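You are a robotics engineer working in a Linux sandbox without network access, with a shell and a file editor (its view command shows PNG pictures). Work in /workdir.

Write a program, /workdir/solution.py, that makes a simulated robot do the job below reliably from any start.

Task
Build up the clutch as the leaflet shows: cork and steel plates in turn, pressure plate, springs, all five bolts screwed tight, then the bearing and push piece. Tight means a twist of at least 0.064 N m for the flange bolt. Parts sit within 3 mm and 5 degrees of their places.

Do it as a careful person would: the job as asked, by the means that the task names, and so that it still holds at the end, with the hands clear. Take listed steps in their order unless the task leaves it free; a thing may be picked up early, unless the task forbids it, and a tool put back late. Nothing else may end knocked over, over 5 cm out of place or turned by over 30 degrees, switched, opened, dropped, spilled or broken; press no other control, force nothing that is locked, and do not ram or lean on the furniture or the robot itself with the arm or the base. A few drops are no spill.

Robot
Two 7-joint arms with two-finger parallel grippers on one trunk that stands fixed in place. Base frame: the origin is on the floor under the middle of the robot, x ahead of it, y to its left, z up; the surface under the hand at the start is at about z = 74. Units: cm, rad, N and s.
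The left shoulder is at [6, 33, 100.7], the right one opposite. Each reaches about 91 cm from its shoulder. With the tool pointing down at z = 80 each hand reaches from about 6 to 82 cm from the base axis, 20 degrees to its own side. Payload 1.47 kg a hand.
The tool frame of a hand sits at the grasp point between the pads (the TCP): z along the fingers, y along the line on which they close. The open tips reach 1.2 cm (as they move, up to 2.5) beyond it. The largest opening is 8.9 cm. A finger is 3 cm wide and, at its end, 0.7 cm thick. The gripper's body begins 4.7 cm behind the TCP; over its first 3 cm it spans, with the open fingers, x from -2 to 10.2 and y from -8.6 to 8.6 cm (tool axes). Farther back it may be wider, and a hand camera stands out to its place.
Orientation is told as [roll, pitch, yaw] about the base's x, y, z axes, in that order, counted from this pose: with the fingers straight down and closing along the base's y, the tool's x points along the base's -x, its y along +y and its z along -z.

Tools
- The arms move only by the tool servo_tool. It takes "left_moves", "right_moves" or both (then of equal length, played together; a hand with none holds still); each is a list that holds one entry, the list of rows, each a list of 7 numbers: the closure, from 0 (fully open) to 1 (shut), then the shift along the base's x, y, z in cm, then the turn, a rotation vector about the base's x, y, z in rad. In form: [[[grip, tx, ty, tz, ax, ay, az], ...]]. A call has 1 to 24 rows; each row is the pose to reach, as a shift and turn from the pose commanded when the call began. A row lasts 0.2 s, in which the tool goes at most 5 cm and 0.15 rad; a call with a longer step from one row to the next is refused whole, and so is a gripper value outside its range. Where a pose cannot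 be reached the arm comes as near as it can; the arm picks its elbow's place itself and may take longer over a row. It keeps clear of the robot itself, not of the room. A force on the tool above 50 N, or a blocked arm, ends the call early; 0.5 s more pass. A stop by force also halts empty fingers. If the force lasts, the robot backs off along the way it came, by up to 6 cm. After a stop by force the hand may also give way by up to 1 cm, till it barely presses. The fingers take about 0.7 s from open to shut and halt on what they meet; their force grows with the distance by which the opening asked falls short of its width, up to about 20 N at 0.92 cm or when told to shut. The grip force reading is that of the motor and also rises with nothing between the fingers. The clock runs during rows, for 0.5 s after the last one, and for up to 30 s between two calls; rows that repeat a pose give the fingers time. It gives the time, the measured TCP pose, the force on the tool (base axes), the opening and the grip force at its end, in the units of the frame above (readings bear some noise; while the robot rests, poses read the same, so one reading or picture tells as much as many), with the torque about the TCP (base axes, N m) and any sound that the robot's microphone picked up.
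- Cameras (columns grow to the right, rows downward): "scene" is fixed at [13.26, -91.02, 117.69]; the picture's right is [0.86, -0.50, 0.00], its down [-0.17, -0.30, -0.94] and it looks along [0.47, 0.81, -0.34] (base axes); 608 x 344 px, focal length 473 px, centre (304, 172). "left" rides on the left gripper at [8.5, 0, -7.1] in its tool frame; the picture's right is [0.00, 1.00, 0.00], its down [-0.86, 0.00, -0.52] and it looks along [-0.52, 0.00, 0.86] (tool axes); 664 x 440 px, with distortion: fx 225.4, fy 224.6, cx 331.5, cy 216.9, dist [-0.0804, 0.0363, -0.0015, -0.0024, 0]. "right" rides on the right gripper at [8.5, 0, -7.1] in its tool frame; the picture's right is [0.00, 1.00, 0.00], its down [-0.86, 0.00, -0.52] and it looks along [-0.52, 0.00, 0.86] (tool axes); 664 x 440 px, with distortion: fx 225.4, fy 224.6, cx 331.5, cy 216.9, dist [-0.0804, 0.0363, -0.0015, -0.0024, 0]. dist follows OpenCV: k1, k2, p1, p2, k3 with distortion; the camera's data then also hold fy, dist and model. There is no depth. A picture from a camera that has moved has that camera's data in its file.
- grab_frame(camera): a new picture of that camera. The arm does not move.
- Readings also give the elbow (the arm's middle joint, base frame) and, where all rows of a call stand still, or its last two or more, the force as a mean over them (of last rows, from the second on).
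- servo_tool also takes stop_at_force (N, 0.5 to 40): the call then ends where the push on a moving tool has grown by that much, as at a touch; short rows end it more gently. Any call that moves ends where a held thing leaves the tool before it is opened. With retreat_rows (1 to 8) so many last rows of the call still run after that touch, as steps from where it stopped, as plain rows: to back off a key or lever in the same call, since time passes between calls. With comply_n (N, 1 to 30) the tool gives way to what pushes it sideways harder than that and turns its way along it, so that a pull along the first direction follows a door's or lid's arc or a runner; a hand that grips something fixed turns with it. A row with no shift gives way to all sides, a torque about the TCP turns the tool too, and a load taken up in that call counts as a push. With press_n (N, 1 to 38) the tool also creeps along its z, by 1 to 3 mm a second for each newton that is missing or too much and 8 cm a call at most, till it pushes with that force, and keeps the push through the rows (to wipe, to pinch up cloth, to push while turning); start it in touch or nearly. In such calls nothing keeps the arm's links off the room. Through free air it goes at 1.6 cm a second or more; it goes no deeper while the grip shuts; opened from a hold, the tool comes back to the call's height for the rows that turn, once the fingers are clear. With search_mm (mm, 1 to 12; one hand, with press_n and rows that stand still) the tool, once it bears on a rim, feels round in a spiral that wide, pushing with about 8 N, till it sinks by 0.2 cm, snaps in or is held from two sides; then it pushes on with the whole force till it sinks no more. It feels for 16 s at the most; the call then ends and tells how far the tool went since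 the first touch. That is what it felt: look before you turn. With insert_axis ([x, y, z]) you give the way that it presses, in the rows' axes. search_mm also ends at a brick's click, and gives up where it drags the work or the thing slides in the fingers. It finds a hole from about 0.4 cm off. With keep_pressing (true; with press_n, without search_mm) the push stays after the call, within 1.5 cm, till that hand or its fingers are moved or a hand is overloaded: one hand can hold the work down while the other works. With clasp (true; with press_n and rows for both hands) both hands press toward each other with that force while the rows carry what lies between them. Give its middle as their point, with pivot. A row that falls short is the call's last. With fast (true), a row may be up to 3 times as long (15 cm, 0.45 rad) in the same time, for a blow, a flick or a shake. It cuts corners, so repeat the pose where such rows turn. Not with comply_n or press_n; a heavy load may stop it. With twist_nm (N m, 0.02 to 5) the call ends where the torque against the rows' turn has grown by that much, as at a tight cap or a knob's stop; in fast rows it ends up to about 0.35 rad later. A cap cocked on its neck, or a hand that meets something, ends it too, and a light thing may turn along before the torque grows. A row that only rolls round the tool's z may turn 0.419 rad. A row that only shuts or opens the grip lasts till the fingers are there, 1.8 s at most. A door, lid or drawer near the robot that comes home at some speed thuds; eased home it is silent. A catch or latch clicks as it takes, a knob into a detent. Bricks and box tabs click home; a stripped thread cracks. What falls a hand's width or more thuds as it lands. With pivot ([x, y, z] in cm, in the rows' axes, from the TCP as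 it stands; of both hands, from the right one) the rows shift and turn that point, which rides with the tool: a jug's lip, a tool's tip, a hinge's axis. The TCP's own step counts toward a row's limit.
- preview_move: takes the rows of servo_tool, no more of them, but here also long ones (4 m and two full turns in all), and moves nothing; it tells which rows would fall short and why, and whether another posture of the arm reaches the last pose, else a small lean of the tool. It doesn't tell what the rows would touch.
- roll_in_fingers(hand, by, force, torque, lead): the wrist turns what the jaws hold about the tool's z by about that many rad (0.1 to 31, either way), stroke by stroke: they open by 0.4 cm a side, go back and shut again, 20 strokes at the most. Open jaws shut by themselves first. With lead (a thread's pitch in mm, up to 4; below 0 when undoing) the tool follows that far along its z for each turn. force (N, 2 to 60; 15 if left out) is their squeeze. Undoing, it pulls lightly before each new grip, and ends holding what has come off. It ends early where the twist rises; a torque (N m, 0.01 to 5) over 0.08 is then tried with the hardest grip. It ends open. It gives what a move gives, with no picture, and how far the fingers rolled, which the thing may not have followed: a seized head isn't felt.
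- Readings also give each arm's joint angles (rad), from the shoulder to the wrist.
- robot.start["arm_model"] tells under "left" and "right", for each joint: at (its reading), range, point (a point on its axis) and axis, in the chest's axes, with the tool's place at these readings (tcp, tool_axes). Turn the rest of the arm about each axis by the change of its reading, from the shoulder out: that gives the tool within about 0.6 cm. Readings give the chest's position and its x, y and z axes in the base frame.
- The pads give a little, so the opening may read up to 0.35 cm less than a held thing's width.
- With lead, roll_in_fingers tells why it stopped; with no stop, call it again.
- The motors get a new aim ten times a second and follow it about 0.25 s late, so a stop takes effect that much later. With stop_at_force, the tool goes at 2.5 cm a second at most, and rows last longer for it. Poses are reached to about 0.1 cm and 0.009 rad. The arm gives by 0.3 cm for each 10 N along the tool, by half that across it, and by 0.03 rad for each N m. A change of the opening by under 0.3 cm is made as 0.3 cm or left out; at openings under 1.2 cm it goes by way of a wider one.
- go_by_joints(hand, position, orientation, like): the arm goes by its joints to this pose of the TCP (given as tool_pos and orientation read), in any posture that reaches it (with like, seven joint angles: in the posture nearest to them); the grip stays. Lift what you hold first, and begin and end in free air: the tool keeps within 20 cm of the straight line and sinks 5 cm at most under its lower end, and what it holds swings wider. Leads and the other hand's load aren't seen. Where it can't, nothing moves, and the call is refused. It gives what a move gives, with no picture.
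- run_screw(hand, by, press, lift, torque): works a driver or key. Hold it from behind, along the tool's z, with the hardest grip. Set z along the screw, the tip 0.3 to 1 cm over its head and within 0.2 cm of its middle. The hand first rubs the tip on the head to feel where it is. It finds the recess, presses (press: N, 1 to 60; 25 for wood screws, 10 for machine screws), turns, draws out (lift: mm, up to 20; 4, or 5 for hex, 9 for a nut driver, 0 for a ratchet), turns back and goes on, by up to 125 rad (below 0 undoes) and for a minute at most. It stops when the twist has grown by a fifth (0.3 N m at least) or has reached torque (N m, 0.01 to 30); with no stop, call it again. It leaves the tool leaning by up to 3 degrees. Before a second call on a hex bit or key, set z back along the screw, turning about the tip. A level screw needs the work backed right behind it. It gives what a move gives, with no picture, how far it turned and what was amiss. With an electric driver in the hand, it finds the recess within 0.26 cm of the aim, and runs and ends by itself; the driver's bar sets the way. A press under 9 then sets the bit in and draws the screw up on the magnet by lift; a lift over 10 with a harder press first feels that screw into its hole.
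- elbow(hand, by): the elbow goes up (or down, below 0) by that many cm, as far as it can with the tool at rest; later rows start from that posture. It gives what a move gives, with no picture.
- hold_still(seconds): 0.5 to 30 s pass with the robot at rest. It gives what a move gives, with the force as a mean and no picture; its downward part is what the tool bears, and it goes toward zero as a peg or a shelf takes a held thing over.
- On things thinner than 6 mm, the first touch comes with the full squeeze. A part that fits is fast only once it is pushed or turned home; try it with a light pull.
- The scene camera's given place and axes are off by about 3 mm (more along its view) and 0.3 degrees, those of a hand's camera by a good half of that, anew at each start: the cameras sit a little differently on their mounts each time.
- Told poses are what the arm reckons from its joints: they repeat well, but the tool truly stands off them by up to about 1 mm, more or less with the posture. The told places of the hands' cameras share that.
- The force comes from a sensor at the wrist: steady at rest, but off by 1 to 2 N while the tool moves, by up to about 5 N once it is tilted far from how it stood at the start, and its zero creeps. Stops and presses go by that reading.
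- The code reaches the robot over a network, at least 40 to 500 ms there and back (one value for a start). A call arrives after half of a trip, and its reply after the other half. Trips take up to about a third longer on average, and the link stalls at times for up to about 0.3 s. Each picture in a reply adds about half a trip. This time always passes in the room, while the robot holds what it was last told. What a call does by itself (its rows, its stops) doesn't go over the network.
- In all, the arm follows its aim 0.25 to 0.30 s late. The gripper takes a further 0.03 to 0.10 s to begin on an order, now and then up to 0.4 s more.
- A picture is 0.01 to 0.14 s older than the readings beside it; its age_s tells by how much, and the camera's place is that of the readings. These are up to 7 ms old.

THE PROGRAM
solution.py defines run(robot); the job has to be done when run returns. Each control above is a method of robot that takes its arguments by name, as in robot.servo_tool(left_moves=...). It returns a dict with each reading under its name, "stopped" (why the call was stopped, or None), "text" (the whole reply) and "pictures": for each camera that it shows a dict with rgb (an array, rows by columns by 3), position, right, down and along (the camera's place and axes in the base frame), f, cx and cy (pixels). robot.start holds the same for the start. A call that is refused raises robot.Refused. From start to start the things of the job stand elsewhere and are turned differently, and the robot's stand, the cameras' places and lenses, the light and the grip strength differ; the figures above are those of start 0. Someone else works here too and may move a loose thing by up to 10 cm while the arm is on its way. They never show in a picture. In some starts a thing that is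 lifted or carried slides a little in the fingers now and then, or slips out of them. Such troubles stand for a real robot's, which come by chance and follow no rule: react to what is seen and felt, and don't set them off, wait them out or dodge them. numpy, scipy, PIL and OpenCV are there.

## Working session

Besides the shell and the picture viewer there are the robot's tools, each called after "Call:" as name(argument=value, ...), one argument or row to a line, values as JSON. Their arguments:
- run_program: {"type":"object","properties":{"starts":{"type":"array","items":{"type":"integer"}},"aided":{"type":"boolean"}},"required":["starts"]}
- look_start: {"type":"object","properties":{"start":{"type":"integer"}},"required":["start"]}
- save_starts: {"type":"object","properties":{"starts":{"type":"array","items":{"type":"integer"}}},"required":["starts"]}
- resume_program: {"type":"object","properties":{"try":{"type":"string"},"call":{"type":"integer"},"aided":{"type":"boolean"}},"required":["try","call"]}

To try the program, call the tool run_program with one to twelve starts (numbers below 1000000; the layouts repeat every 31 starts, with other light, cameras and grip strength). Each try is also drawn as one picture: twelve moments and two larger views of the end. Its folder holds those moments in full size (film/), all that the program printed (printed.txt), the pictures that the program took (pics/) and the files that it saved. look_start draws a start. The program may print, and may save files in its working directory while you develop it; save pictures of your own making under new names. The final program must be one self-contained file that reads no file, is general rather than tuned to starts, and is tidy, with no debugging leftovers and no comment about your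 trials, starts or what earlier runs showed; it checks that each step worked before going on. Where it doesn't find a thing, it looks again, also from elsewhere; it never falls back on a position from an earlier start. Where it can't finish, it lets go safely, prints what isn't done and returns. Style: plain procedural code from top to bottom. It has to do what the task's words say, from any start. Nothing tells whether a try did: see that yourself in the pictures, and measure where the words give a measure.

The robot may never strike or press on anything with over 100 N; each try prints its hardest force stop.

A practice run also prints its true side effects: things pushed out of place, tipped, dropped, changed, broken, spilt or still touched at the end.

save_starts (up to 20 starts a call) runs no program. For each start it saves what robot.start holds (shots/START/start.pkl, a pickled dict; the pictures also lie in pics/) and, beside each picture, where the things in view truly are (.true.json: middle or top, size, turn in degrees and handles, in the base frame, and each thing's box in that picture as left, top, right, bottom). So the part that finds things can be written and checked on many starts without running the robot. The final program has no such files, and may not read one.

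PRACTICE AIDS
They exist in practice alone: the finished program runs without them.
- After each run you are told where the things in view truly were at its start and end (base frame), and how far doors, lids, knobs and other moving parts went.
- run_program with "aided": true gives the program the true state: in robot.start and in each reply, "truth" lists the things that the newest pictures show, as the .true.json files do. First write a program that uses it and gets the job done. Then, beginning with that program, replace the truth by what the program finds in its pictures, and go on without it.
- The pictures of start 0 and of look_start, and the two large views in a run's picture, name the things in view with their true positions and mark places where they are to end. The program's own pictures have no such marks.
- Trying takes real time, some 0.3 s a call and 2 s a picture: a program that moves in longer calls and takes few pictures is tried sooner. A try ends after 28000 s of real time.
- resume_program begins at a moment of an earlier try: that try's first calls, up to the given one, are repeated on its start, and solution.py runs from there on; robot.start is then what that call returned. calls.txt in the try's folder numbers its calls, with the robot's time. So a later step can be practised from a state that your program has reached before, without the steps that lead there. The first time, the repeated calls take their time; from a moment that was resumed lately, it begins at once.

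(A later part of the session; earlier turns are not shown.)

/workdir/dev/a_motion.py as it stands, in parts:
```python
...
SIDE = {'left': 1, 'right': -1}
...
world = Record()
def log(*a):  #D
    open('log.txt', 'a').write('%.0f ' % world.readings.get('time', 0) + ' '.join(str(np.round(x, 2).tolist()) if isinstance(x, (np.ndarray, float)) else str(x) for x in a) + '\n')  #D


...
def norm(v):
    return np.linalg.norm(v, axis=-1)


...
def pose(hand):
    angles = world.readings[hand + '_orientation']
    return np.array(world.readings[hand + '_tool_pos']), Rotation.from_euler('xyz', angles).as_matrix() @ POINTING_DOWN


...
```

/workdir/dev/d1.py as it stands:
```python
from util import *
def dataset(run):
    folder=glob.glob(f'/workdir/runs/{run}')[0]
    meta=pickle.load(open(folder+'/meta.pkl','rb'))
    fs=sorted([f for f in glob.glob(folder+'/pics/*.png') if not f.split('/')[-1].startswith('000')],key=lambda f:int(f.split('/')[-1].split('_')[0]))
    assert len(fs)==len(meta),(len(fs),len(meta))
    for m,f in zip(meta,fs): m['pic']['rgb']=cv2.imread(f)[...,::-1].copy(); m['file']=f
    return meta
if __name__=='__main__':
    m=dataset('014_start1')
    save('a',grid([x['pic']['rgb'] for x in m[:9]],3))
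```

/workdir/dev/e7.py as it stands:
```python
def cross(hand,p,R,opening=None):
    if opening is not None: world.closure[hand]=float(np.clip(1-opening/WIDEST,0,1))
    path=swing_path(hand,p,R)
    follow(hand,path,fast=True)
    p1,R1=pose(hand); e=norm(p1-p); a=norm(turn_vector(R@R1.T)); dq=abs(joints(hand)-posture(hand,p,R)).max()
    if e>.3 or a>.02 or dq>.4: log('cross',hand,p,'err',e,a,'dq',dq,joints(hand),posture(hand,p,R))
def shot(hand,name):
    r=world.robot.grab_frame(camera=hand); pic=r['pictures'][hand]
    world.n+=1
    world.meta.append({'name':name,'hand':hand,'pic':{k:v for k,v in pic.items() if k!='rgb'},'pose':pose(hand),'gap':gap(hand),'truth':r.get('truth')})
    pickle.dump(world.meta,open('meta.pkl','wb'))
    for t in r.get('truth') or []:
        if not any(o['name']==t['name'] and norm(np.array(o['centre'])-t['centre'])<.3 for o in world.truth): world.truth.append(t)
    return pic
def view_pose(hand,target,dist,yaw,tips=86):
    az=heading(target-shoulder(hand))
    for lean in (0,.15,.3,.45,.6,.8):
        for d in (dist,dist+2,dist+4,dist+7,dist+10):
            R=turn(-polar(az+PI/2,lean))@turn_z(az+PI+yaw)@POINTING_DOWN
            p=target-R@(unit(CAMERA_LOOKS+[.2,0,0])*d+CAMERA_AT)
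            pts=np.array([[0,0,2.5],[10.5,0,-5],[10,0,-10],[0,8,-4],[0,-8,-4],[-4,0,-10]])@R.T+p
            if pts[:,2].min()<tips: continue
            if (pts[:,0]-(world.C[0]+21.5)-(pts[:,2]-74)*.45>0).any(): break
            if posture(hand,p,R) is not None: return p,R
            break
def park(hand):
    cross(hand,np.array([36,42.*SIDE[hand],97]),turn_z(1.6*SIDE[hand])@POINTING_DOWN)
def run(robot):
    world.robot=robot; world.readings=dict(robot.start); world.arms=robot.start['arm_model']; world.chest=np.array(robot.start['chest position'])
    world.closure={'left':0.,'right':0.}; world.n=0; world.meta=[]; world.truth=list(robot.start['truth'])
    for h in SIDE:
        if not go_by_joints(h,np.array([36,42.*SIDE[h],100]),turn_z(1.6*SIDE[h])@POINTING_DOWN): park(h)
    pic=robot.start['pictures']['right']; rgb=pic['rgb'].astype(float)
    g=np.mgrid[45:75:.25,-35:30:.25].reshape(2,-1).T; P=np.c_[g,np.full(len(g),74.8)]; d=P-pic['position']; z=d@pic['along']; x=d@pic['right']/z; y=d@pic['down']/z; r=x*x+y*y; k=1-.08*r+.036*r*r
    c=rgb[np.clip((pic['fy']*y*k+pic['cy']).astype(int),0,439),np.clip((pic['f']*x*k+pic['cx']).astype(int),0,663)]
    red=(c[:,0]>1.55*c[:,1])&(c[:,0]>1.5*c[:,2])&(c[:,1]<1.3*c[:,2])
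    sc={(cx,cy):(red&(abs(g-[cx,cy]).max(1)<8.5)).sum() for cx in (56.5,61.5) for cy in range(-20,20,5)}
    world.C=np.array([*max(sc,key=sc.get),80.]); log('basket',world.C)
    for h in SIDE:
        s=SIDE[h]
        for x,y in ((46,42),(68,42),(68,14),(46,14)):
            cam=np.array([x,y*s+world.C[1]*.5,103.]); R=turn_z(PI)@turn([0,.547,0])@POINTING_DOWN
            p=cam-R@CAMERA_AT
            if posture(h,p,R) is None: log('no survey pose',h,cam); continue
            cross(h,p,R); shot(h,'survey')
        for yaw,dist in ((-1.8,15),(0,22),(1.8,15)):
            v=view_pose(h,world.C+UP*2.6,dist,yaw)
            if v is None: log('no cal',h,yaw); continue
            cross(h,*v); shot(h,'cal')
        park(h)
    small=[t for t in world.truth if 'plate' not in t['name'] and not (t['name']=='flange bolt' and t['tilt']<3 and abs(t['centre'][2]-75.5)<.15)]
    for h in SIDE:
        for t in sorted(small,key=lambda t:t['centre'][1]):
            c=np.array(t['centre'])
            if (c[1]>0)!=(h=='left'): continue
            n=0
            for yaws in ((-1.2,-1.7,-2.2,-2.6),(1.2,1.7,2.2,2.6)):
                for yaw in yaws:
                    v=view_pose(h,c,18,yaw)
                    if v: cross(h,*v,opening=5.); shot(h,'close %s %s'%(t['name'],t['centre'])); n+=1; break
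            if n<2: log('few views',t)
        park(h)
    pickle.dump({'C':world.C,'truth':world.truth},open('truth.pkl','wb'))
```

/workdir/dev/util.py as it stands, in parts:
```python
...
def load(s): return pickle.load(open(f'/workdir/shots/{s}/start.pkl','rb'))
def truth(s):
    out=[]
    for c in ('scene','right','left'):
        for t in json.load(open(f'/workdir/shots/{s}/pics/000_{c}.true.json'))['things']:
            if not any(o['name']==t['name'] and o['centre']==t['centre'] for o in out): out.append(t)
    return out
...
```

View /workdir/view/a.png

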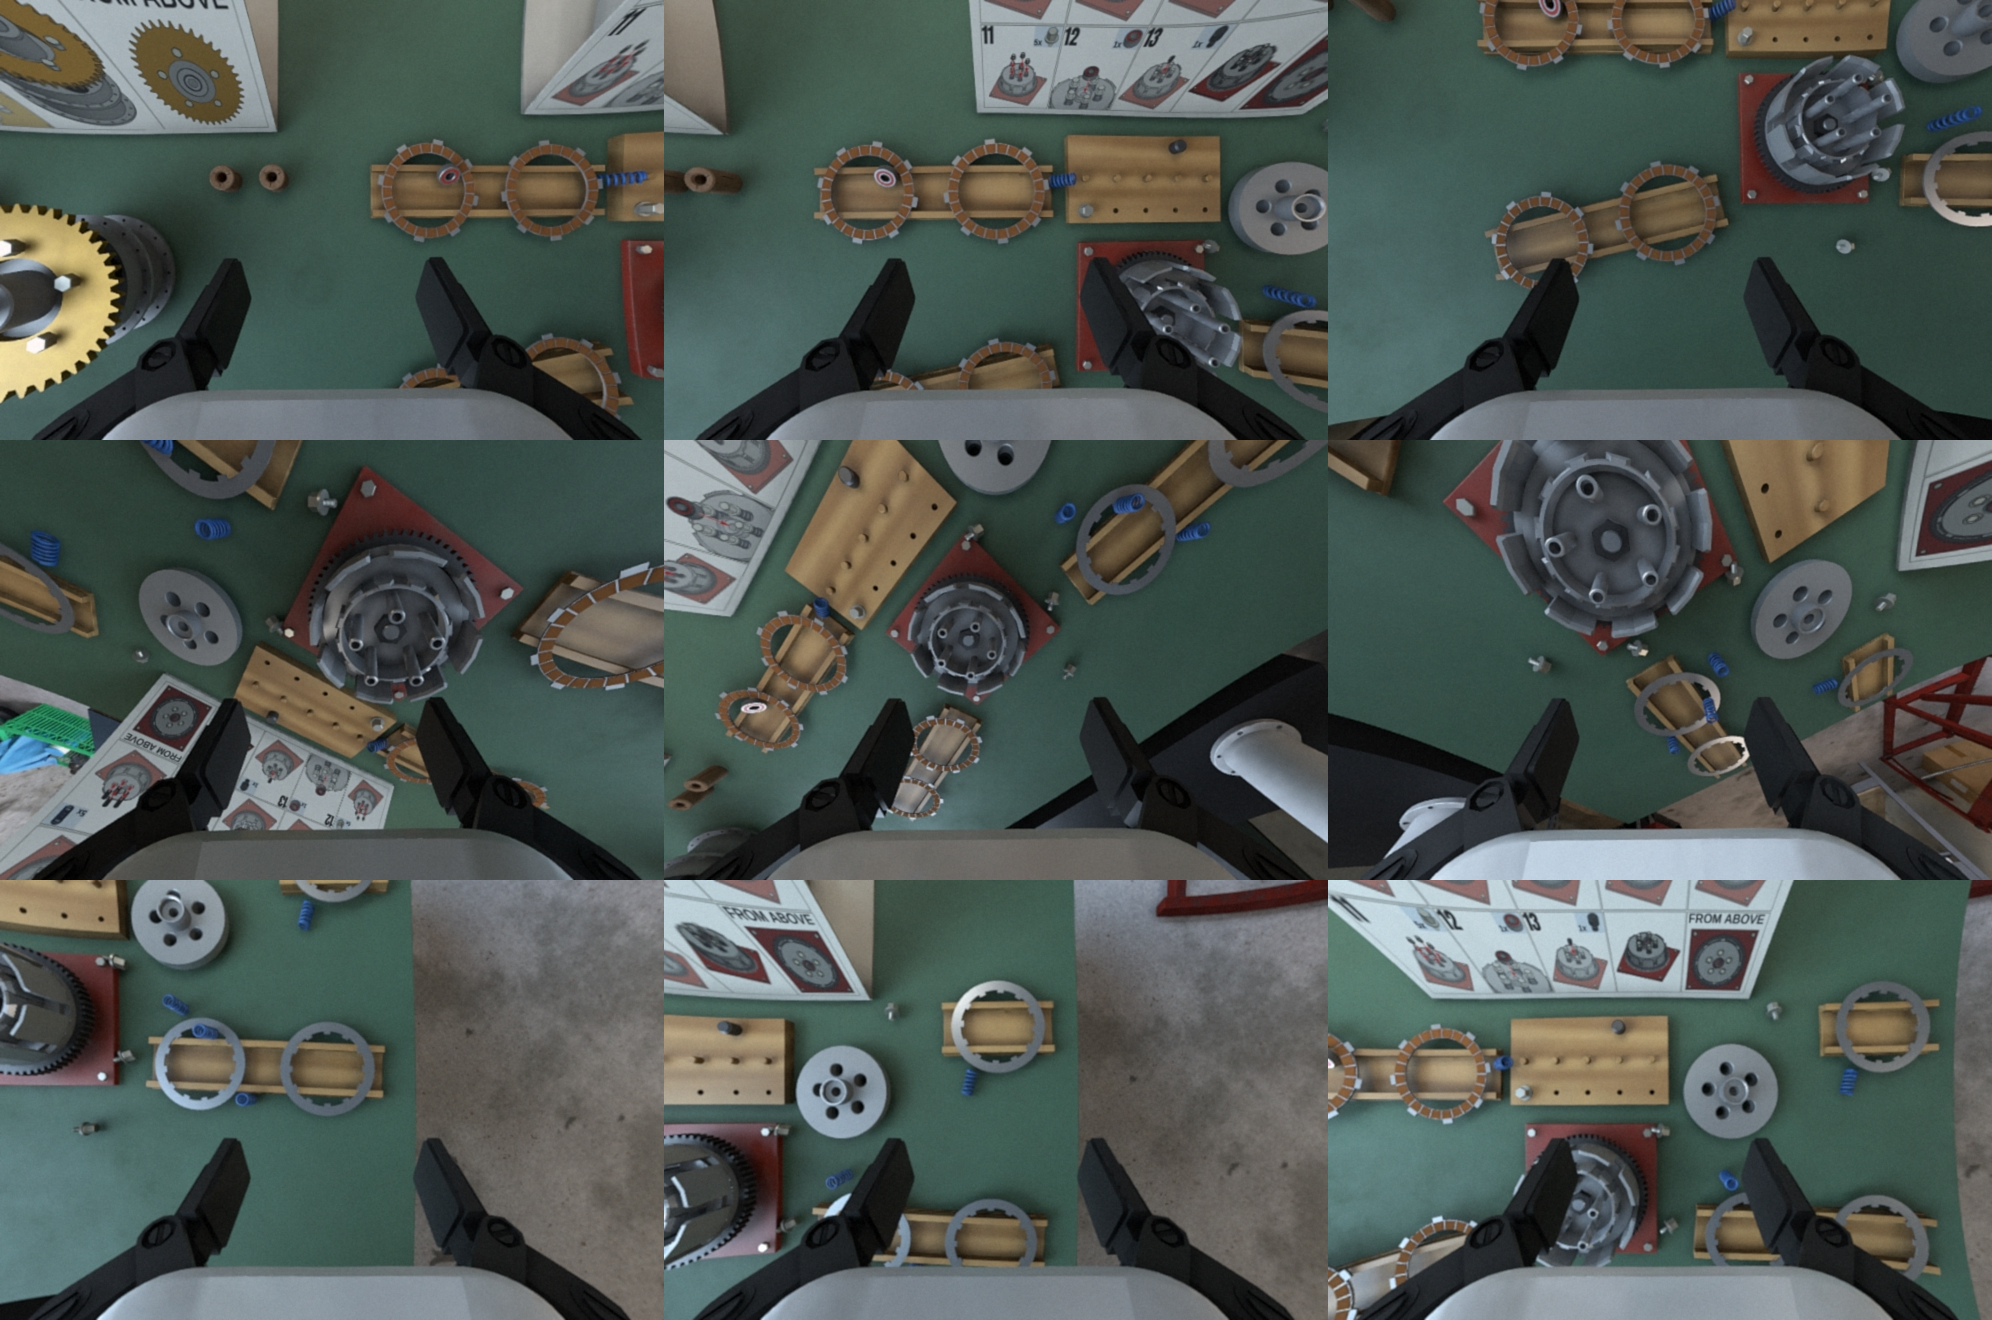

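```bash
cd /workdir; python - <<'EOF'
s=open('dev/e7.py').read()
s=s.replace("((46,42),(68,42),(68,14),(46,14))","((50,42),(70,42),(70,14),(50,14))")
s=s.replace("cross(h,p,R); shot(h,'survey')","cross(h,p,R,opening=2.8); shot(h,'survey')")
s=s.replace("CAMERA_LOOKS+[.2,0,0]","CAMERA_LOOKS+[.1,0,0]")
old=s[s.index("    small=[t for t"):s.index("    pickle.dump({'C'")]
new='''    done=[]
    for h in SIDE:
        while True:
            small=[t for t in world.truth if 'plate' not in t['name'] and not any(t is d for d in done) and (t['centre'][1]>0)==(h=='left')]
            if not small: break
            t=min(small,key=lambda t:norm(np.array(t['centre'])-pose(h)[0])); done.append(t)
            c=np.array(t['centre']); n=0
            sides=[(-1.2,-1.7,-2.2,-2.6),(1.2,1.7,2.2,2.6)]
            if len(done)%2: sides=sides[::-1]
            for yaws in sides:
                for yaw in yaws:
                    v=view_pose(h,c,18,yaw)
                    if v: cross(h,*v,opening=2.8); shot(h,'close %s %s'%(t['name'],t['centre'])); n+=1; break
            if n<2: log('few views',t)
        park(h)
'''
s=s.replace(old,new).replace("dq>.4","dq>.9")
open('dev/e7.py','w').write(s)
EOF
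cat dev/a_motion.py dev/e7.py > solution.py
```

```text
(no output)
```

Call:
run_program(
  starts=[5,9,10,12,13,15,18,19,20,22,27,30],
  aided=true,
)

```text
start 5: the program ran to its end; ended at 101 s after 68 calls; force stops 0; side effects: none; picture: runs/015_start5/film.png
truly, at the start (base frame, cm): cork friction plate middle [51.3, 25.7, 75.5], turned -88.0 degrees; steel clutch plate middle [53.8, -13.0, 75.5], turned -80.0 degrees; cork friction plate middle [50.8, 41.7, 75.5], turned -62.0 degrees; steel clutch plate middle [53.6, -29.0, 75.5], turned -58.0 degrees; cork friction plate middle [67.2, 26.2, 75.5], turned -35.0 degrees; steel clutch plate middle [82.0, -31.9, 75.5], turned -42.0 degrees; cork friction plate middle [66.8, 42.2, 75.5], turned -10.0 degrees; pressure plate middle [73.3, -14.6, 75.6], turned -85.0 degrees; clutch spring middle [58.9, 13.1, 76.4], turned -64.0 degrees; clutch spring middle [52.1, 33.3, 76.1], turned 130.0 degrees; clutch spring middle [59.0, 38.7, 75.6], turned 174.0 degrees; clutch spring middle [50.9, 25.7, 75.2], turned 40.0 degrees; clutch spring middle [50.2, -3.0, 74.7], turned -83.0 degrees; release bearing middle [76.1, 34.7, 74.5], turned -153.0 degrees; push piece middle [82.0, 1.0, 75.4], turned -90.0 degrees; flange bolt middle [49.3, 11.8, 74.9], turned 7.0 degrees
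truly, at the end (base frame, cm): cork friction plate middle [51.3, 25.7, 75.5], turned -88.0 degrees; steel clutch plate middle [53.8, -13.0, 75.5], turned -80.0 degrees; cork friction plate middle [50.8, 41.7, 75.5], turned -62.0 degrees; steel clutch plate middle [53.6, -29.0, 75.5], turned -58.0 degrees; cork friction plate middle [67.2, 26.2, 75.5], turned -35.0 degrees; steel clutch plate middle [82.0, -31.9, 75.5], turned -42.0 degrees; cork friction plate middle [66.8, 42.2, 75.5], turned -10.0 degrees; pressure plate middle [73.3, -14.6, 75.6], turned -85.0 degrees; clutch spring middle [58.9, 13.1, 76.4], turned -64.0 degrees; clutch spring middle [52.1, 33.3, 76.1], turned 130.0 degrees; clutch spring middle [59.0, 38.7, 75.6], turned 174.0 degrees; clutch spring middle [50.9, 25.7, 75.2], turned 40.0 degrees; release bearing middle [76.1, 34.7, 74.5], turned -153.0 degrees; push piece middle [82.0, 1.0, 75.4], turned -90.0 degrees; flange bolt middle [49.3, 11.8, 74.9], turned 7.0 degrees; flange bolt middle [74.0, 9.0, 75.5], turned -90.0 degrees

start 9: the program ran to its end; ended at 112 s after 72 calls; force stops 0; side effects: none; picture: runs/015_start9/film.png
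truly, at the start (base frame, cm): cork friction plate middle [54.6, 4.6, 75.5], turned -82.0 degrees; steel clutch plate middle [60.9, -34.4, 75.5], turned -86.0 degrees; cork friction plate middle [52.3, 20.5, 75.5], turned -56.0 degrees; steel clutch plate middle [58.9, -50.3, 75.5], turned -64.0 degrees; cork friction plate middle [73.0, 8.5, 75.5], turned -35.0 degrees; steel clutch plate middle [76.8, -50.6, 75.5], turned -20.0 degrees; cork friction plate middle [72.3, 24.5, 75.5], turned -10.0 degrees; pressure plate middle [76.5, -34.0, 75.6], turned -73.0 degrees; clutch spring middle [47.8, 5.4, 75.6], turned 104.0 degrees; clutch spring middle [52.5, 1.3, 77.0], turned -92.0 degrees; clutch spring middle [78.4, 3.0, 74.7], turned 43.0 degrees; clutch spring middle [65.8, -42.0, 75.6], turned -68.0 degrees; clutch spring middle [50.9, -28.0, 75.6], turned 109.0 degrees; release bearing middle [59.2, -30.0, 76.1], turned -147.0 degrees; push piece middle [52.0, -13.8, 75.2], turned 142.0 degrees; flange bolt middle [90.1, 14.0, 74.9], turned 180.0 degrees
truly, at the end (base frame, cm): cork friction plate middle [54.6, 4.6, 75.5], turned -82.0 degrees; steel clutch plate middle [60.9, -34.4, 75.5], turned -86.0 degrees; cork friction plate middle [52.3, 20.5, 75.5], turned -56.0 degrees; steel clutch plate middle [58.9, -50.3, 75.5], turned -64.0 degrees; cork friction plate middle [73.0, 8.5, 75.5], turned -35.0 degrees; steel clutch plate middle [76.8, -50.6, 75.5], turned -20.0 degrees; cork friction plate middle [72.3, 24.5, 75.5], turned -10.0 degrees; pressure plate middle [76.5, -34.0, 75.6], turned -73.0 degrees; clutch spring middle [47.8, 5.4, 75.6], turned 104.0 degrees; clutch spring middle [52.5, 1.3, 77.0], turned -92.0 degrees; clutch spring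 middle [78.4, 3.0, 74.7], turned 43.0 degrees; clutch spring middle [65.8, -42.0, 75.6], turned -68.0 degrees; clutch spring middle [50.9, -28.0, 75.6], turned 109.0 degrees; release bearing middle [59.2, -30.0, 76.1], turned -147.0 degrees; push piece middle [52.0, -13.8, 75.2], turned 142.0 degrees; flange bolt middle [90.1, 14.0, 74.9], turned 180.0 degrees

start 10: the program ran to its end; ended at 104 s after 68 calls; force stops 0; side effects: none; picture: runs/015_start10/film.png
truly, at the start (base frame, cm): cork friction plate middle [52.1, 20.6, 75.5], turned -68.0 degrees; steel clutch plate middle [51.3, -19.6, 75.5], turned -70.0 degrees; cork friction plate middle [46.1, 35.5, 75.5], turned -42.0 degrees; steel clutch plate middle [53.9, -35.4, 75.5], turned -48.0 degrees; cork friction plate middle [71.5, 19.0, 75.5], turned -38.0 degrees; steel clutch plate middle [79.8, -36.0, 75.5], turned -41.0 degrees; cork friction plate middle [71.5, 35.0, 75.5], turned -12.0 degrees; pressure plate middle [71.5, -19.0, 75.6], turned -73.0 degrees; clutch spring middle [44.2, 20.0, 75.6], turned 36.0 degrees; clutch spring middle [54.7, 28.4, 75.6], turned -34.0 degrees; clutch spring middle [77.4, 24.6, 75.6], turned 53.0 degrees; clutch spring middle [59.2, 9.7, 75.6], turned 120.0 degrees; clutch spring middle [82.9, -32.4, 77.2], turned -134.0 degrees; release bearing middle [71.8, 31.6, 75.5], turned -103.0 degrees; push piece middle [77.0, -4.0, 75.4], turned -90.0 degrees; flange bolt middle [69.0, 8.0, 75.5], turned -90.0 degrees
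truly, at the end (base frame, cm): cork friction plate middle [52.1, 20.6, 75.5], turned -68.0 degrees; cork friction plate middle [46.1, 35.5, 75.5], turned -42.0 degrees; steel clutch plate middle [53.9, -35.4, 75.5], turned -48.0 degrees; cork friction plate middle [71.5, 19.0, 75.5], turned -38.0 degrees; steel clutch plate middle [79.8, -36.0, 75.5], turned -41.0 degrees; cork friction plate middle [71.5, 35.0, 75.5], turned -12.0 degrees; pressure plate middle [71.5, -19.0, 75.6], turned -73.0 degrees; clutch spring middle [44.2, 20.0, 75.6], turned 36.0 degrees; clutch spring middle [54.7, 28.4, 75.6], turned -34.0 degrees; clutch spring middle [77.4, 24.6, 75.6], turned 53.0 degrees; clutch spring middle [59.2, 9.7, 75.6], turned 120.0 degrees; release bearing middle [71.8, 31.6, 75.5], turned -103.0 degrees; flange bolt middle [69.0, 8.0, 75.5], turned -90.0 degrees; flange bolt middle [69.0, 4.0, 75.5], turned -90.0 degrees; flange bolt middle [69.0, 0.0, 75.5], turned -90.0 degrees; flange bolt middle [64.6, -9.9, 74.9], turned -77.0 degrees

start 12: the program ran to its end; ended at 127 s after 66 calls; force stops 0; side effects: none; picture: runs/015_start12/film.png
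truly, at the start (base frame, cm): cork friction plate middle [55.5, 4.0, 75.5], turned -90.0 degrees; steel clutch plate middle [55.5, -34.0, 75.5], turned -79.0 degrees; cork friction plate middle [55.5, 20.0, 75.5], turned -64.0 degrees; steel clutch plate middle [55.5, -50.0, 75.5], turned -57.0 degrees; cork friction plate middle [71.5, 4.0, 75.5], turned -38.0 degrees; steel clutch plate middle [72.3, -53.0, 75.5], turned -36.0 degrees; cork friction plate middle [71.5, 20.0, 75.5], turned -12.0 degrees; pressure plate middle [71.5, -34.0, 75.6], turned -73.0 degrees; clutch spring middle [51.3, 13.5, 75.6], turned -24.0 degrees; clutch spring middle [47.2, -16.0, 75.6], turned -139.0 degrees; clutch spring middle [60.7, 14.4, 75.6], turned -103.0 degrees; clutch spring middle [50.2, -1.6, 75.6], turned -97.0 degrees; clutch spring middle [65.2, 8.3, 75.6], turned 155.0 degrees; release bearing middle [66.9, -7.5, 75.3], turned -149.0 degrees; push piece middle [77.0, -19.0, 75.4], turned -90.0 degrees; flange bolt middle [33.1, -7.0, 74.9], turned -145.0 degrees
truly, at the end (base frame, cm): cork friction plate middle [55.5, 4.0, 75.5], turned -90.0 degrees; steel clutch plate middle [55.5, -34.0, 75.5], turned -79.0 degrees; cork friction plate middle [55.5, 20.0, 75.5], turned -64.0 degrees; steel clutch plate middle [55.5, -50.0, 75.5], turned -57.0 degrees; cork friction plate middle [71.5, 4.0, 75.5], turned -38.0 degrees; steel clutch plate middle [72.3, -53.0, 75.5], turned -36.0 degrees; cork friction plate middle [71.5, 20.0, 75.5], turned -12.0 degrees; pressure plate middle [71.5, -34.0, 75.6], turned -73.0 degrees; clutch spring middle [51.3, 13.5, 75.6], turned -24.0 degrees; clutch spring middle [47.2, -16.0, 75.6], turned -139.0 degrees; clutch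 spring middle [60.7, 14.4, 75.6], turned -103.0 degrees; clutch spring middle [50.2, -1.6, 75.6], turned -97.0 degrees; clutch spring middle [65.2, 8.3, 75.6], turned 155.0 degrees; release bearing middle [66.9, -7.5, 75.3], turned -149.0 degrees; push piece middle [77.0, -19.0, 75.4], turned -90.0 degrees; flange bolt middle [33.1, -7.0, 74.9], turned -145.0 degrees

start 13: the program ran to its end; ended at 112 s after 66 calls; force stops 0; side effects: none; picture: runs/015_start13/film.png
truly, at the start (base frame, cm): cork friction plate middle [55.5, 4.0, 75.5], turned -90.0 degrees; steel clutch plate middle [57.0, -35.8, 75.5], turned -84.0 degrees; cork friction plate middle [55.5, 20.0, 75.5], turned -64.0 degrees; steel clutch plate middle [55.6, -51.8, 75.5], turned -62.0 degrees; cork friction plate middle [71.7, 3.9, 75.5], turned -40.0 degrees; steel clutch plate middle [78.1, -51.0, 75.5], turned -32.0 degrees; cork friction plate middle [71.5, 20.0, 75.5], turned -12.0 degrees; pressure plate middle [71.5, -34.0, 75.6], turned -73.0 degrees; clutch spring middle [46.0, -0.1, 75.6], turned -50.0 degrees; clutch spring middle [81.5, 14.1, 75.6], turned -18.0 degrees; clutch spring middle [52.5, -23.4, 76.4], turned 150.0 degrees; clutch spring middle [78.7, -48.3, 76.1], turned -159.0 degrees; clutch spring middle [77.7, -17.3, 77.0], turned -108.0 degrees; release bearing middle [64.4, 16.1, 75.3], turned 106.0 degrees; push piece middle [47.1, -19.0, 75.2], turned -103.0 degrees; flange bolt middle [69.0, -7.0, 75.5], turned -90.0 degrees
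truly, at the end (base frame, cm): cork friction plate middle [55.5, 4.0, 75.5], turned -90.0 degrees; steel clutch plate middle [57.0, -35.8, 75.5], turned -84.0 degrees; cork friction plate middle [55.5, 20.0, 75.5], turned -64.0 degrees; steel clutch plate middle [55.6, -51.8, 75.5], turned -62.0 degrees; cork friction plate middle [71.7, 3.9, 75.5], turned -40.0 degrees; steel clutch plate middle [78.1, -51.0, 75.5], turned -32.0 degrees; cork friction plate middle [71.5, 20.0, 75.5], turned -12.0 degrees; pressure plate middle [71.5, -34.0, 75.6], turned -73.0 degrees; clutch spring middle [46.0, -0.1, 75.6], turned -50.0 degrees; clutch spring middle [81.5, 14.1, 75.6], turned -18.0 degrees; clutch spring middle [78.7, -48.3, 76.1], turned -159.0 degrees; release bearing middle [64.4, 16.1, 75.3], turned 106.0 degrees; flange bolt middle [69.0, -7.0, 75.5], turned -90.0 degrees; flange bolt middle [33.1, -22.1, 74.9], turned -81.0 degrees; flange bolt middle [69.0, -15.0, 75.5], turned -90.0 degrees; flange bolt middle [42.7, -17.9, 74.9], turned -21.0 degrees

start 15: the program ran to its end; ended at 109 s after 66 calls; force stops 0; side effects: none; picture: runs/015_start15/film.png
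truly, at the start (base frame, cm): cork friction plate middle [60.8, 10.6, 75.5], turned -89.0 degrees; steel clutch plate middle [58.6, -28.8, 75.5], turned -86.0 degrees; cork friction plate middle [60.4, 26.6, 75.5], turned -63.0 degrees; steel clutch plate middle [56.6, -44.7, 75.5], turned -64.0 degrees; cork friction plate middle [76.5, 9.0, 75.5], turned -38.0 degrees; steel clutch plate middle [72.5, -46.6, 75.5], turned -42.0 degrees; cork friction plate middle [76.5, 25.0, 75.5], turned -12.0 degrees; pressure plate middle [76.5, -29.0, 75.6], turned -73.0 degrees; clutch spring middle [50.5, 3.2, 75.6], turned -95.0 degrees; clutch spring middle [50.1, -2.1, 74.7], turned -90.0 degrees; clutch spring middle [64.7, -22.0, 74.7], turned -71.0 degrees; clutch spring middle [57.3, -28.8, 76.1], turned 91.0 degrees; clutch spring middle [64.2, -41.9, 75.6], turned 53.0 degrees; release bearing middle [83.1, 16.9, 74.5], turned -18.0 degrees; push piece middle [82.0, -14.0, 75.4], turned -90.0 degrees; flange bolt middle [63.0, -18.7, 75.4], turned -123.0 degrees
truly, at the end (base frame, cm): cork friction plate middle [60.8, 10.6, 75.5], turned -89.0 degrees; steel clutch plate middle [58.6, -28.8, 75.5], turned -86.0 degrees; cork friction plate middle [60.4, 26.6, 75.5], turned -63.0 degrees; steel clutch plate middle [56.6, -44.7, 75.5], turned -64.0 degrees; cork friction plate middle [76.5, 9.0, 75.5], turned -38.0 degrees; steel clutch plate middle [72.5, -46.6, 75.5], turned -42.0 degrees; cork friction plate middle [76.5, 25.0, 75.5], turned -12.0 degrees; pressure plate middle [76.5, -29.0, 75.6], turned -73.0 degrees; clutch spring middle [50.5, 3.2, 75.6], turned -95.0 degrees; clutch spring middle [50.1, -2.1, 74.7], turned -90.0 degrees; clutch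 spring middle [64.7, -22.0, 74.7], turned -71.0 degrees; clutch spring middle [57.3, -28.8, 76.1], turned 91.0 degrees; clutch spring middle [64.2, -41.9, 75.6], turned 53.0 degrees; release bearing middle [83.1, 16.9, 74.5], turned -18.0 degrees; push piece middle [82.0, -14.0, 75.4], turned -90.0 degrees; flange bolt middle [63.0, -18.7, 75.4], turned -123.0 degrees

start 18: the program ran to its end; ended at 127 s after 70 calls; force stops 0; side effects: none; picture: runs/015_start18/film.png
truly, at the start (base frame, cm): cork friction plate middle [44.0, 5.3, 75.5], turned -76.0 degrees; steel clutch plate middle [48.1, -35.2, 75.5], turned -69.0 degrees; cork friction plate middle [40.1, 20.8, 75.5], turned -50.0 degrees; steel clutch plate middle [50.8, -51.0, 75.5], turned -47.0 degrees; cork friction plate middle [62.8, 5.9, 75.5], turned -37.0 degrees; steel clutch plate middle [76.6, -51.7, 75.5], turned -40.0 degrees; cork friction plate middle [62.5, 21.9, 75.5], turned -11.0 degrees; pressure plate middle [68.0, -34.3, 75.6], turned -78.0 degrees; clutch spring middle [80.5, 21.2, 75.6], turned 158.0 degrees; clutch spring middle [63.0, 7.4, 75.2], turned -89.0 degrees; clutch spring middle [44.9, 6.4, 75.7], turned -68.0 degrees; clutch spring middle [58.0, 12.8, 75.6], turned 134.0 degrees; clutch spring middle [84.7, -52.6, 75.6], turned -20.0 degrees; release bearing middle [37.6, 10.4, 75.3], turned 63.0 degrees; push piece middle [47.3, -19.7, 75.2], turned 7.0 degrees; flange bolt middle [69.0, -7.0, 75.5], turned -90.0 degrees
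truly, at the end (base frame, cm): cork friction plate middle [44.0, 5.3, 75.5], turned -76.0 degrees; steel clutch plate middle [48.1, -35.2, 75.5], turned -69.0 degrees; cork friction plate middle [40.1, 20.8, 75.5], turned -50.0 degrees; steel clutch plate middle [50.8, -51.0, 75.5], turned -47.0 degrees; cork friction plate middle [62.8, 5.9, 75.5], turned -37.0 degrees; steel clutch plate middle [76.6, -51.7, 75.5], turned -40.0 degrees; cork friction plate middle [62.5, 21.9, 75.5], turned -11.0 degrees; pressure plate middle [68.0, -34.3, 75.6], turned -78.0 degrees; clutch spring middle [80.5, 21.2, 75.6], turned 158.0 degrees; clutch spring middle [63.0, 7.4, 75.2], turned -89.0 degrees; clutch spring middle [58.0, 12.8, 75.6], turned 134.0 degrees; clutch spring middle [84.7, -52.6, 75.6], turned -20.0 degrees; push piece middle [47.3, -19.7, 75.2], turned 7.0 degrees; flange bolt middle [69.0, -11.0, 75.5], turned -90.0 degrees; flange bolt middle [65.4, -23.0, 74.9], turned 0.0 degrees; flange bolt middle [55.6, -24.5, 74.8], turned -90.0 degrees

start 19: the program ran to its end; ended at 114 s after 66 calls; force stops 0; side effects: none; picture: runs/015_start19/film.png
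truly, at the start (base frame, cm): cork friction plate middle [45.6, 6.6, 75.5], turned -88.0 degrees; steel clutch plate middle [52.4, -34.7, 75.5], turned -77.0 degrees; cork friction plate middle [45.0, 22.6, 75.5], turned -62.0 degrees; steel clutch plate middle [53.0, -50.6, 75.5], turned -55.0 degrees; cork friction plate middle [71.5, 4.0, 75.5], turned -38.0 degrees; steel clutch plate middle [71.3, -51.2, 75.5], turned -38.0 degrees; cork friction plate middle [71.5, 20.0, 75.5], turned -12.0 degrees; pressure plate middle [71.5, -34.0, 75.6], turned -73.0 degrees; clutch spring middle [63.5, -0.9, 74.7], turned -71.0 degrees; clutch spring middle [78.8, -45.5, 75.6], turned -43.0 degrees; clutch spring middle [45.7, -24.6, 75.6], turned 55.0 degrees; clutch spring middle [59.5, -5.3, 75.6], turned 40.0 degrees; clutch spring middle [46.3, -4.5, 75.6], turned 86.0 degrees; release bearing middle [77.0, 8.8, 75.2], turned -76.0 degrees; push piece middle [77.0, -19.0, 75.4], turned -90.0 degrees; flange bolt middle [69.0, -7.0, 75.5], turned -90.0 degrees
truly, at the end (base frame, cm): cork friction plate middle [45.6, 6.6, 75.5], turned -88.0 degrees; steel clutch plate middle [52.4, -34.7, 75.5], turned -77.0 degrees; cork friction plate middle [45.0, 22.6, 75.5], turned -62.0 degrees; steel clutch plate middle [53.0, -50.6, 75.5], turned -55.0 degrees; cork friction plate middle [71.5, 4.0, 75.5], turned -38.0 degrees; steel clutch plate middle [71.3, -51.2, 75.5], turned -38.0 degrees; cork friction plate middle [71.5, 20.0, 75.5], turned -12.0 degrees; pressure plate middle [71.5, -34.0, 75.6], turned -73.0 degrees; clutch spring middle [63.5, -0.9, 74.7], turned -71.0 degrees; clutch spring middle [78.8, -45.5, 75.6], turned -43.0 degrees; clutch spring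 middle [45.7, -24.6, 75.6], turned 55.0 degrees; clutch spring middle [59.5, -5.3, 75.6], turned 40.0 degrees; clutch spring middle [46.3, -4.5, 75.6], turned 86.0 degrees; release bearing middle [77.0, 8.8, 75.2], turned -76.0 degrees; push piece middle [77.0, -19.0, 75.4], turned -90.0 degrees; flange bolt middle [69.0, -7.0, 75.5], turned -90.0 degrees

start 20: the program ran to its end; ended at 101 s after 70 calls; force stops 0; side effects: none; picture: runs/015_start20/film.png
truly, at the start (base frame, cm): cork friction plate middle [41.4, 2.1, 75.5], turned -106.0 degrees; steel clutch plate middle [53.8, -35.1, 75.5], turned -93.0 degrees; cork friction plate middle [45.7, 17.5, 75.5], turned -80.0 degrees; steel clutch plate middle [49.8, -50.6, 75.5], turned -71.0 degrees; cork friction plate middle [71.5, 4.0, 75.5], turned -38.0 degrees; steel clutch plate middle [78.2, -49.8, 75.5], turned -19.0 degrees; cork friction plate middle [71.5, 20.0, 75.5], turned -12.0 degrees; pressure plate middle [70.1, -34.9, 75.6], turned -87.0 degrees; clutch spring middle [81.1, 11.7, 75.6], turned 88.0 degrees; clutch spring middle [64.6, 8.3, 75.6], turned 32.0 degrees; clutch spring middle [59.2, -33.7, 77.2], turned -88.0 degrees; clutch spring middle [61.5, -30.5, 75.6], turned 80.0 degrees; clutch spring middle [48.9, -49.8, 76.1], turned 129.0 degrees; release bearing middle [41.3, -17.5, 74.5], turned 93.0 degrees; push piece middle [65.9, -20.3, 75.2], turned -172.0 degrees; flange bolt middle [58.0, -1.0, 74.9], turned 23.0 degrees
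truly, at the end (base frame, cm): cork friction plate middle [41.4, 2.1, 75.5], turned -106.0 degrees; steel clutch plate middle [53.8, -35.1, 75.5], turned -93.0 degrees; cork friction plate middle [45.7, 17.5, 75.5], turned -80.0 degrees; steel clutch plate middle [49.8, -50.6, 75.5], turned -71.0 degrees; cork friction plate middle [71.5, 4.0, 75.5], turned -38.0 degrees; steel clutch plate middle [78.2, -49.8, 75.5], turned -19.0 degrees; cork friction plate middle [71.5, 20.0, 75.5], turned -12.0 degrees; pressure plate middle [70.1, -34.9, 75.6], turned -87.0 degrees; clutch spring middle [81.1, 11.7, 75.6], turned 88.0 degrees; clutch spring middle [64.6, 8.3, 75.6], turned 32.0 degrees; clutch spring middle [59.2, -33.7, 77.2], turned -88.0 degrees; clutch spring middle [61.5, -30.5, 75.6], turned 80.0 degrees; clutch spring middle [48.9, -49.8, 76.1], turned 129.0 degrees; release bearing middle [41.3, -17.5, 74.5], turned 93.0 degrees; push piece middle [65.9, -20.3, 75.2], turned -172.0 degrees; flange bolt middle [44.9, -11.9, 74.9], turned 53.0 degrees

start 22: the program ran to its end; ended at 106 s after 68 calls; force stops 0; side effects: none; picture: runs/015_start22/film.png
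truly, at the start (base frame, cm): cork friction plate middle [52.4, 21.0, 75.5], turned -87.0 degrees; steel clutch plate middle [47.9, -19.4, 75.5], turned -69.0 degrees; cork friction plate middle [51.6, 36.9, 75.5], turned -61.0 degrees; steel clutch plate middle [50.6, -35.2, 75.5], turned -47.0 degrees; cork friction plate middle [68.4, 21.8, 75.5], turned -35.0 degrees; steel clutch plate middle [73.3, -36.9, 75.5], turned -29.0 degrees; cork friction plate middle [67.6, 37.8, 75.5], turned -9.0 degrees; pressure plate middle [70.0, -19.1, 75.6], turned -74.0 degrees; clutch spring middle [52.2, 34.9, 75.2], turned -145.0 degrees; clutch spring middle [68.4, 29.7, 76.1], turned 118.0 degrees; clutch spring middle [58.9, 24.8, 75.6], turned 88.0 degrees; clutch spring middle [53.7, -15.1, 75.6], turned -75.0 degrees; clutch spring middle [68.3, -37.1, 77.2], turned -4.0 degrees; release bearing middle [81.1, -24.7, 74.5], turned -170.0 degrees; push piece middle [76.2, -4.0, 75.4], turned -92.0 degrees; flange bolt middle [68.6, 8.3, 75.5], turned -92.0 degrees
truly, at the end (base frame, cm): cork friction plate middle [52.4, 21.0, 75.5], turned -87.0 degrees; steel clutch plate middle [47.9, -19.4, 75.5], turned -69.0 degrees; cork friction plate middle [51.6, 36.9, 75.5], turned -61.0 degrees; steel clutch plate middle [50.6, -35.2, 75.5], turned -47.0 degrees; cork friction plate middle [68.4, 21.8, 75.5], turned -35.0 degrees; steel clutch plate middle [73.3, -36.9, 75.5], turned -29.0 degrees; cork friction plate middle [67.6, 37.8, 75.5], turned -9.0 degrees; pressure plate middle [70.0, -19.1, 75.6], turned -74.0 degrees; clutch spring middle [52.2, 34.9, 75.2], turned -145.0 degrees; clutch spring middle [68.4, 29.7, 76.1], turned 118.0 degrees; clutch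 spring middle [58.9, 24.8, 75.6], turned 88.0 degrees; clutch spring middle [53.7, -15.1, 75.6], turned -75.0 degrees; clutch spring middle [68.3, -37.1, 77.2], turned -4.0 degrees; release bearing middle [81.1, -24.7, 74.5], turned -170.0 degrees; push piece middle [76.2, -4.0, 75.4], turned -92.0 degrees; flange bolt middle [68.6, 8.3, 75.5], turned -92.0 degrees

start 27: the program ran to its end; ended at 120 s after 79 calls; force stops 0; side effects: none; picture: runs/015_start27/film.png
truly, at the start (base frame, cm): cork friction plate middle [58.0, 38.0, 75.5], turned -76.0 degrees; steel clutch plate middle [60.5, -4.0, 75.5], turned -79.0 degrees; cork friction plate middle [54.1, 53.5, 75.5], turned -50.0 degrees; steel clutch plate middle [60.5, -20.0, 75.5], turned -57.0 degrees; cork friction plate middle [76.5, 34.0, 75.5], turned -38.0 degrees; steel clutch plate middle [83.8, -20.8, 75.5], turned -33.0 degrees; cork friction plate middle [76.5, 50.0, 75.5], turned -12.0 degrees; pressure plate middle [76.5, -4.0, 75.6], turned -73.0 degrees; clutch spring middle [60.4, 6.7, 76.4], turned 151.0 degrees; clutch spring middle [61.7, -1.1, 76.1], turned 121.0 degrees; clutch spring middle [68.4, 26.6, 74.7], turned -179.0 degrees; clutch spring middle [83.6, -21.9, 75.2], turned 141.0 degrees; clutch spring middle [66.9, 0.3, 74.7], turned 118.0 degrees; release bearing middle [77.5, 31.6, 75.0], turned -123.0 degrees; push piece middle [61.4, 24.2, 75.2], turned -73.0 degrees; flange bolt middle [64.0, 5.4, 74.9], turned 176.0 degrees
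truly, at the end (base frame, cm): cork friction plate middle [58.0, 38.0, 75.5], turned -76.0 degrees; steel clutch plate middle [60.5, -4.0, 75.5], turned -79.0 degrees; cork friction plate middle [54.1, 53.5, 75.5], turned -50.0 degrees; steel clutch plate middle [60.5, -20.0, 75.5], turned -57.0 degrees; cork friction plate middle [76.5, 34.0, 75.5], turned -38.0 degrees; steel clutch plate middle [83.8, -20.8, 75.5], turned -33.0 degrees; cork friction plate middle [76.5, 50.0, 75.5], turned -12.0 degrees; pressure plate middle [76.5, -4.0, 75.6], turned -73.0 degrees; clutch spring middle [60.4, 6.7, 76.4], turned 151.0 degrees; clutch spring middle [61.7, -1.1, 76.1], turned 121.0 degrees; clutch spring middle [68.4, 26.6, 74.7], turned -179.0 degrees; clutch spring middle [83.6, -21.9, 75.2], turned 141.0 degrees; clutch spring middle [66.9, 0.3, 74.7], turned 118.0 degrees; release bearing middle [77.5, 31.6, 75.0], turned -123.0 degrees; push piece middle [61.4, 24.2, 75.2], turned -73.0 degrees; flange bolt middle [64.0, 5.4, 74.9], turned 176.0 degrees

start 30: the program ran to its end; ended at 125 s after 67 calls; force stops 0; side effects: none; picture: runs/015_start30/film.png
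truly, at the start (base frame, cm): cork friction plate middle [57.6, 16.1, 75.5], turned -82.0 degrees; steel clutch plate middle [57.5, -24.6, 75.5], turned -80.0 degrees; cork friction plate middle [55.4, 31.9, 75.5], turned -56.0 degrees; steel clutch plate middle [57.3, -40.6, 75.5], turned -58.0 degrees; cork friction plate middle [75.9, 16.6, 75.5], turned -31.0 degrees; steel clutch plate middle [73.3, -40.8, 75.5], turned -36.0 degrees; cork friction plate middle [73.9, 32.4, 75.5], turned -5.0 degrees; pressure plate middle [76.5, -24.0, 75.6], turned -73.0 degrees; clutch spring middle [60.2, 7.3, 74.7], turned -173.0 degrees; clutch spring middle [74.6, 30.8, 75.2], turned -148.0 degrees; clutch spring middle [69.6, -10.0, 75.5], turned 165.0 degrees; clutch spring middle [65.5, -40.2, 74.7], turned 91.0 degrees; clutch spring middle [65.5, -44.2, 75.6], turned 99.0 degrees; release bearing middle [46.3, 4.7, 74.5], turned 90.0 degrees; push piece middle [70.9, -2.1, 75.2], turned 124.0 degrees; flange bolt middle [60.0, -14.9, 74.8], turned -94.0 degrees
truly, at the end (base frame, cm): cork friction plate middle [57.6, 16.1, 75.5], turned -82.0 degrees; steel clutch plate middle [57.5, -24.6, 75.5], turned -80.0 degrees; cork friction plate middle [55.4, 31.9, 75.5], turned -56.0 degrees; steel clutch plate middle [57.3, -40.6, 75.5], turned -58.0 degrees; cork friction plate middle [75.9, 16.6, 75.5], turned -31.0 degrees; steel clutch plate middle [73.3, -40.8, 75.5], turned -36.0 degrees; cork friction plate middle [73.9, 32.4, 75.5], turned -5.0 degrees; pressure plate middle [76.5, -24.0, 75.6], turned -73.0 degrees; clutch spring middle [60.2, 7.3, 74.7], turned -173.0 degrees; clutch spring middle [74.6, 30.8, 75.2], turned -148.0 degrees; clutch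 spring middle [69.6, -10.0, 75.5], turned 165.0 degrees; clutch spring middle [65.5, -40.2, 74.7], turned 91.0 degrees; clutch spring middle [65.5, -44.2, 75.6], turned 99.0 degrees; push piece middle [70.9, -2.1, 75.2], turned 124.0 degrees; flange bolt middle [60.0, -14.9, 74.8], turned -94.0 degrees; flange bolt middle [46.9, -6.2, 74.9], turned 134.0 degrees
```

```bash
cd /workdir
grep -h -v basket runs/015*/log.txt | cut -c1-140 | head -30; cd dev; python - <<'EOF'
from util import *
for f in sorted(glob.glob('/workdir/runs/015*/truth.pkl')):
    d=pickle.load(open(f,'rb')); C=d['C']
    print(f.split('/')[-2][9:],C[:2],'BOLT',[(*np.round(np.array(t['centre'])-[C[0],C[1],0],1).tolist(),t['tilt']) for t in d['truth'] if 'bolt' in t['name'] and t['tilt']>3],sum('bolt' in t['name'] for t in d['truth']),'SPR',[(t['centre'][2],t['tilt']) for t in d['truth'] if 'spring' in t['name'] and 3<t['tilt']<177])
EOF
```

```text
93 cross right [47.15, -13.47, 90.93] err 0.05 0.0 dq 0.9 [-0.45, 0.04, 0.9, 2.19, -0.04, 0.93, -1.12] [0.44, 0.02, 0.0, 2.19, 0.0, 0.93, -1
31 cross left [36.0, 42.0, 97.0] err 0.05 0.0 dq 0.94 [0.64, -0.78, -0.76, 2.5, -0.53, 1.31, -1.34] [-0.29, -0.55, -0.0, 2.53, -0.0, 1.15, -
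98 cross right [49.63, -0.53, 90.03] err 0.11 0.01 dq 1.3 [-0.38, 0.76, 1.3, 1.79, -0.78, 1.23, -0.65] [0.64, 0.31, -0.0, 1.84, 0.0, 0.99, -
100 cross right [36.0, -42.0, 97.0] err 0.06 0.01 dq 2.2 [-2.05, 1.22, 2.2, 2.45, -0.87, 1.66, -1.0] [-0.29, -0.55, -0.0, 2.54, 0.0, 1.15, -
10 [56.5  0. ] BOLT [] 2 SPR []
12 [ 56.5 -15. ] BOLT [(-23.4, 8.0, 74.9, 108)] 1 SPR []
13 [ 56.5 -15. ] BOLT [] 1 SPR []
15 [ 56.5 -10. ] BOLT [(6.5, -8.7, 75.4, 90)] 1 SPR [(74.7, 90), (74.7, 90)]
18 [ 56.5 -15. ] BOLT [] 2 SPR [(75.2, 90), (75.7, 109)]
19 [ 56.5 -15. ] BOLT [] 1 SPR [(74.7, 90)]
20 [ 56.5 -15. ] BOLT [(1.5, 14.0, 74.9, 108), (-11.6, 3.1, 74.9, 108)] 2 SPR []
22 [56.5  0. ] BOLT [] 1 SPR [(75.2, 90)]
27 [56.5 15. ] BOLT [(7.5, -9.6, 74.9, 108), (-5.3, 10.6, 74.9, 108), (30.1, -24.0, 74.9, 108), (-5.2, -6.1, 74.8, 56)] 4 SPR [(74.7, 90), (75.2, 90), (74.7, 90)]
30 [56.5 -5. ] BOLT [(3.5, -9.9, 74.8, 56)] 1 SPR [(74.7, 90), (75.2, 90), (75.5, 90), (74.7, 90)]
5 [56.5  5. ] BOLT [(-7.2, 6.8, 74.9, 108)] 1 SPR [(75.2, 90), (74.7, 90)]
9 [ 56.5 -15. ] BOLT [(33.6, 29.0, 74.9, 108), (8.3, 11.3, 74.9, 108)] 2 SPR [(74.7, 90)]
```

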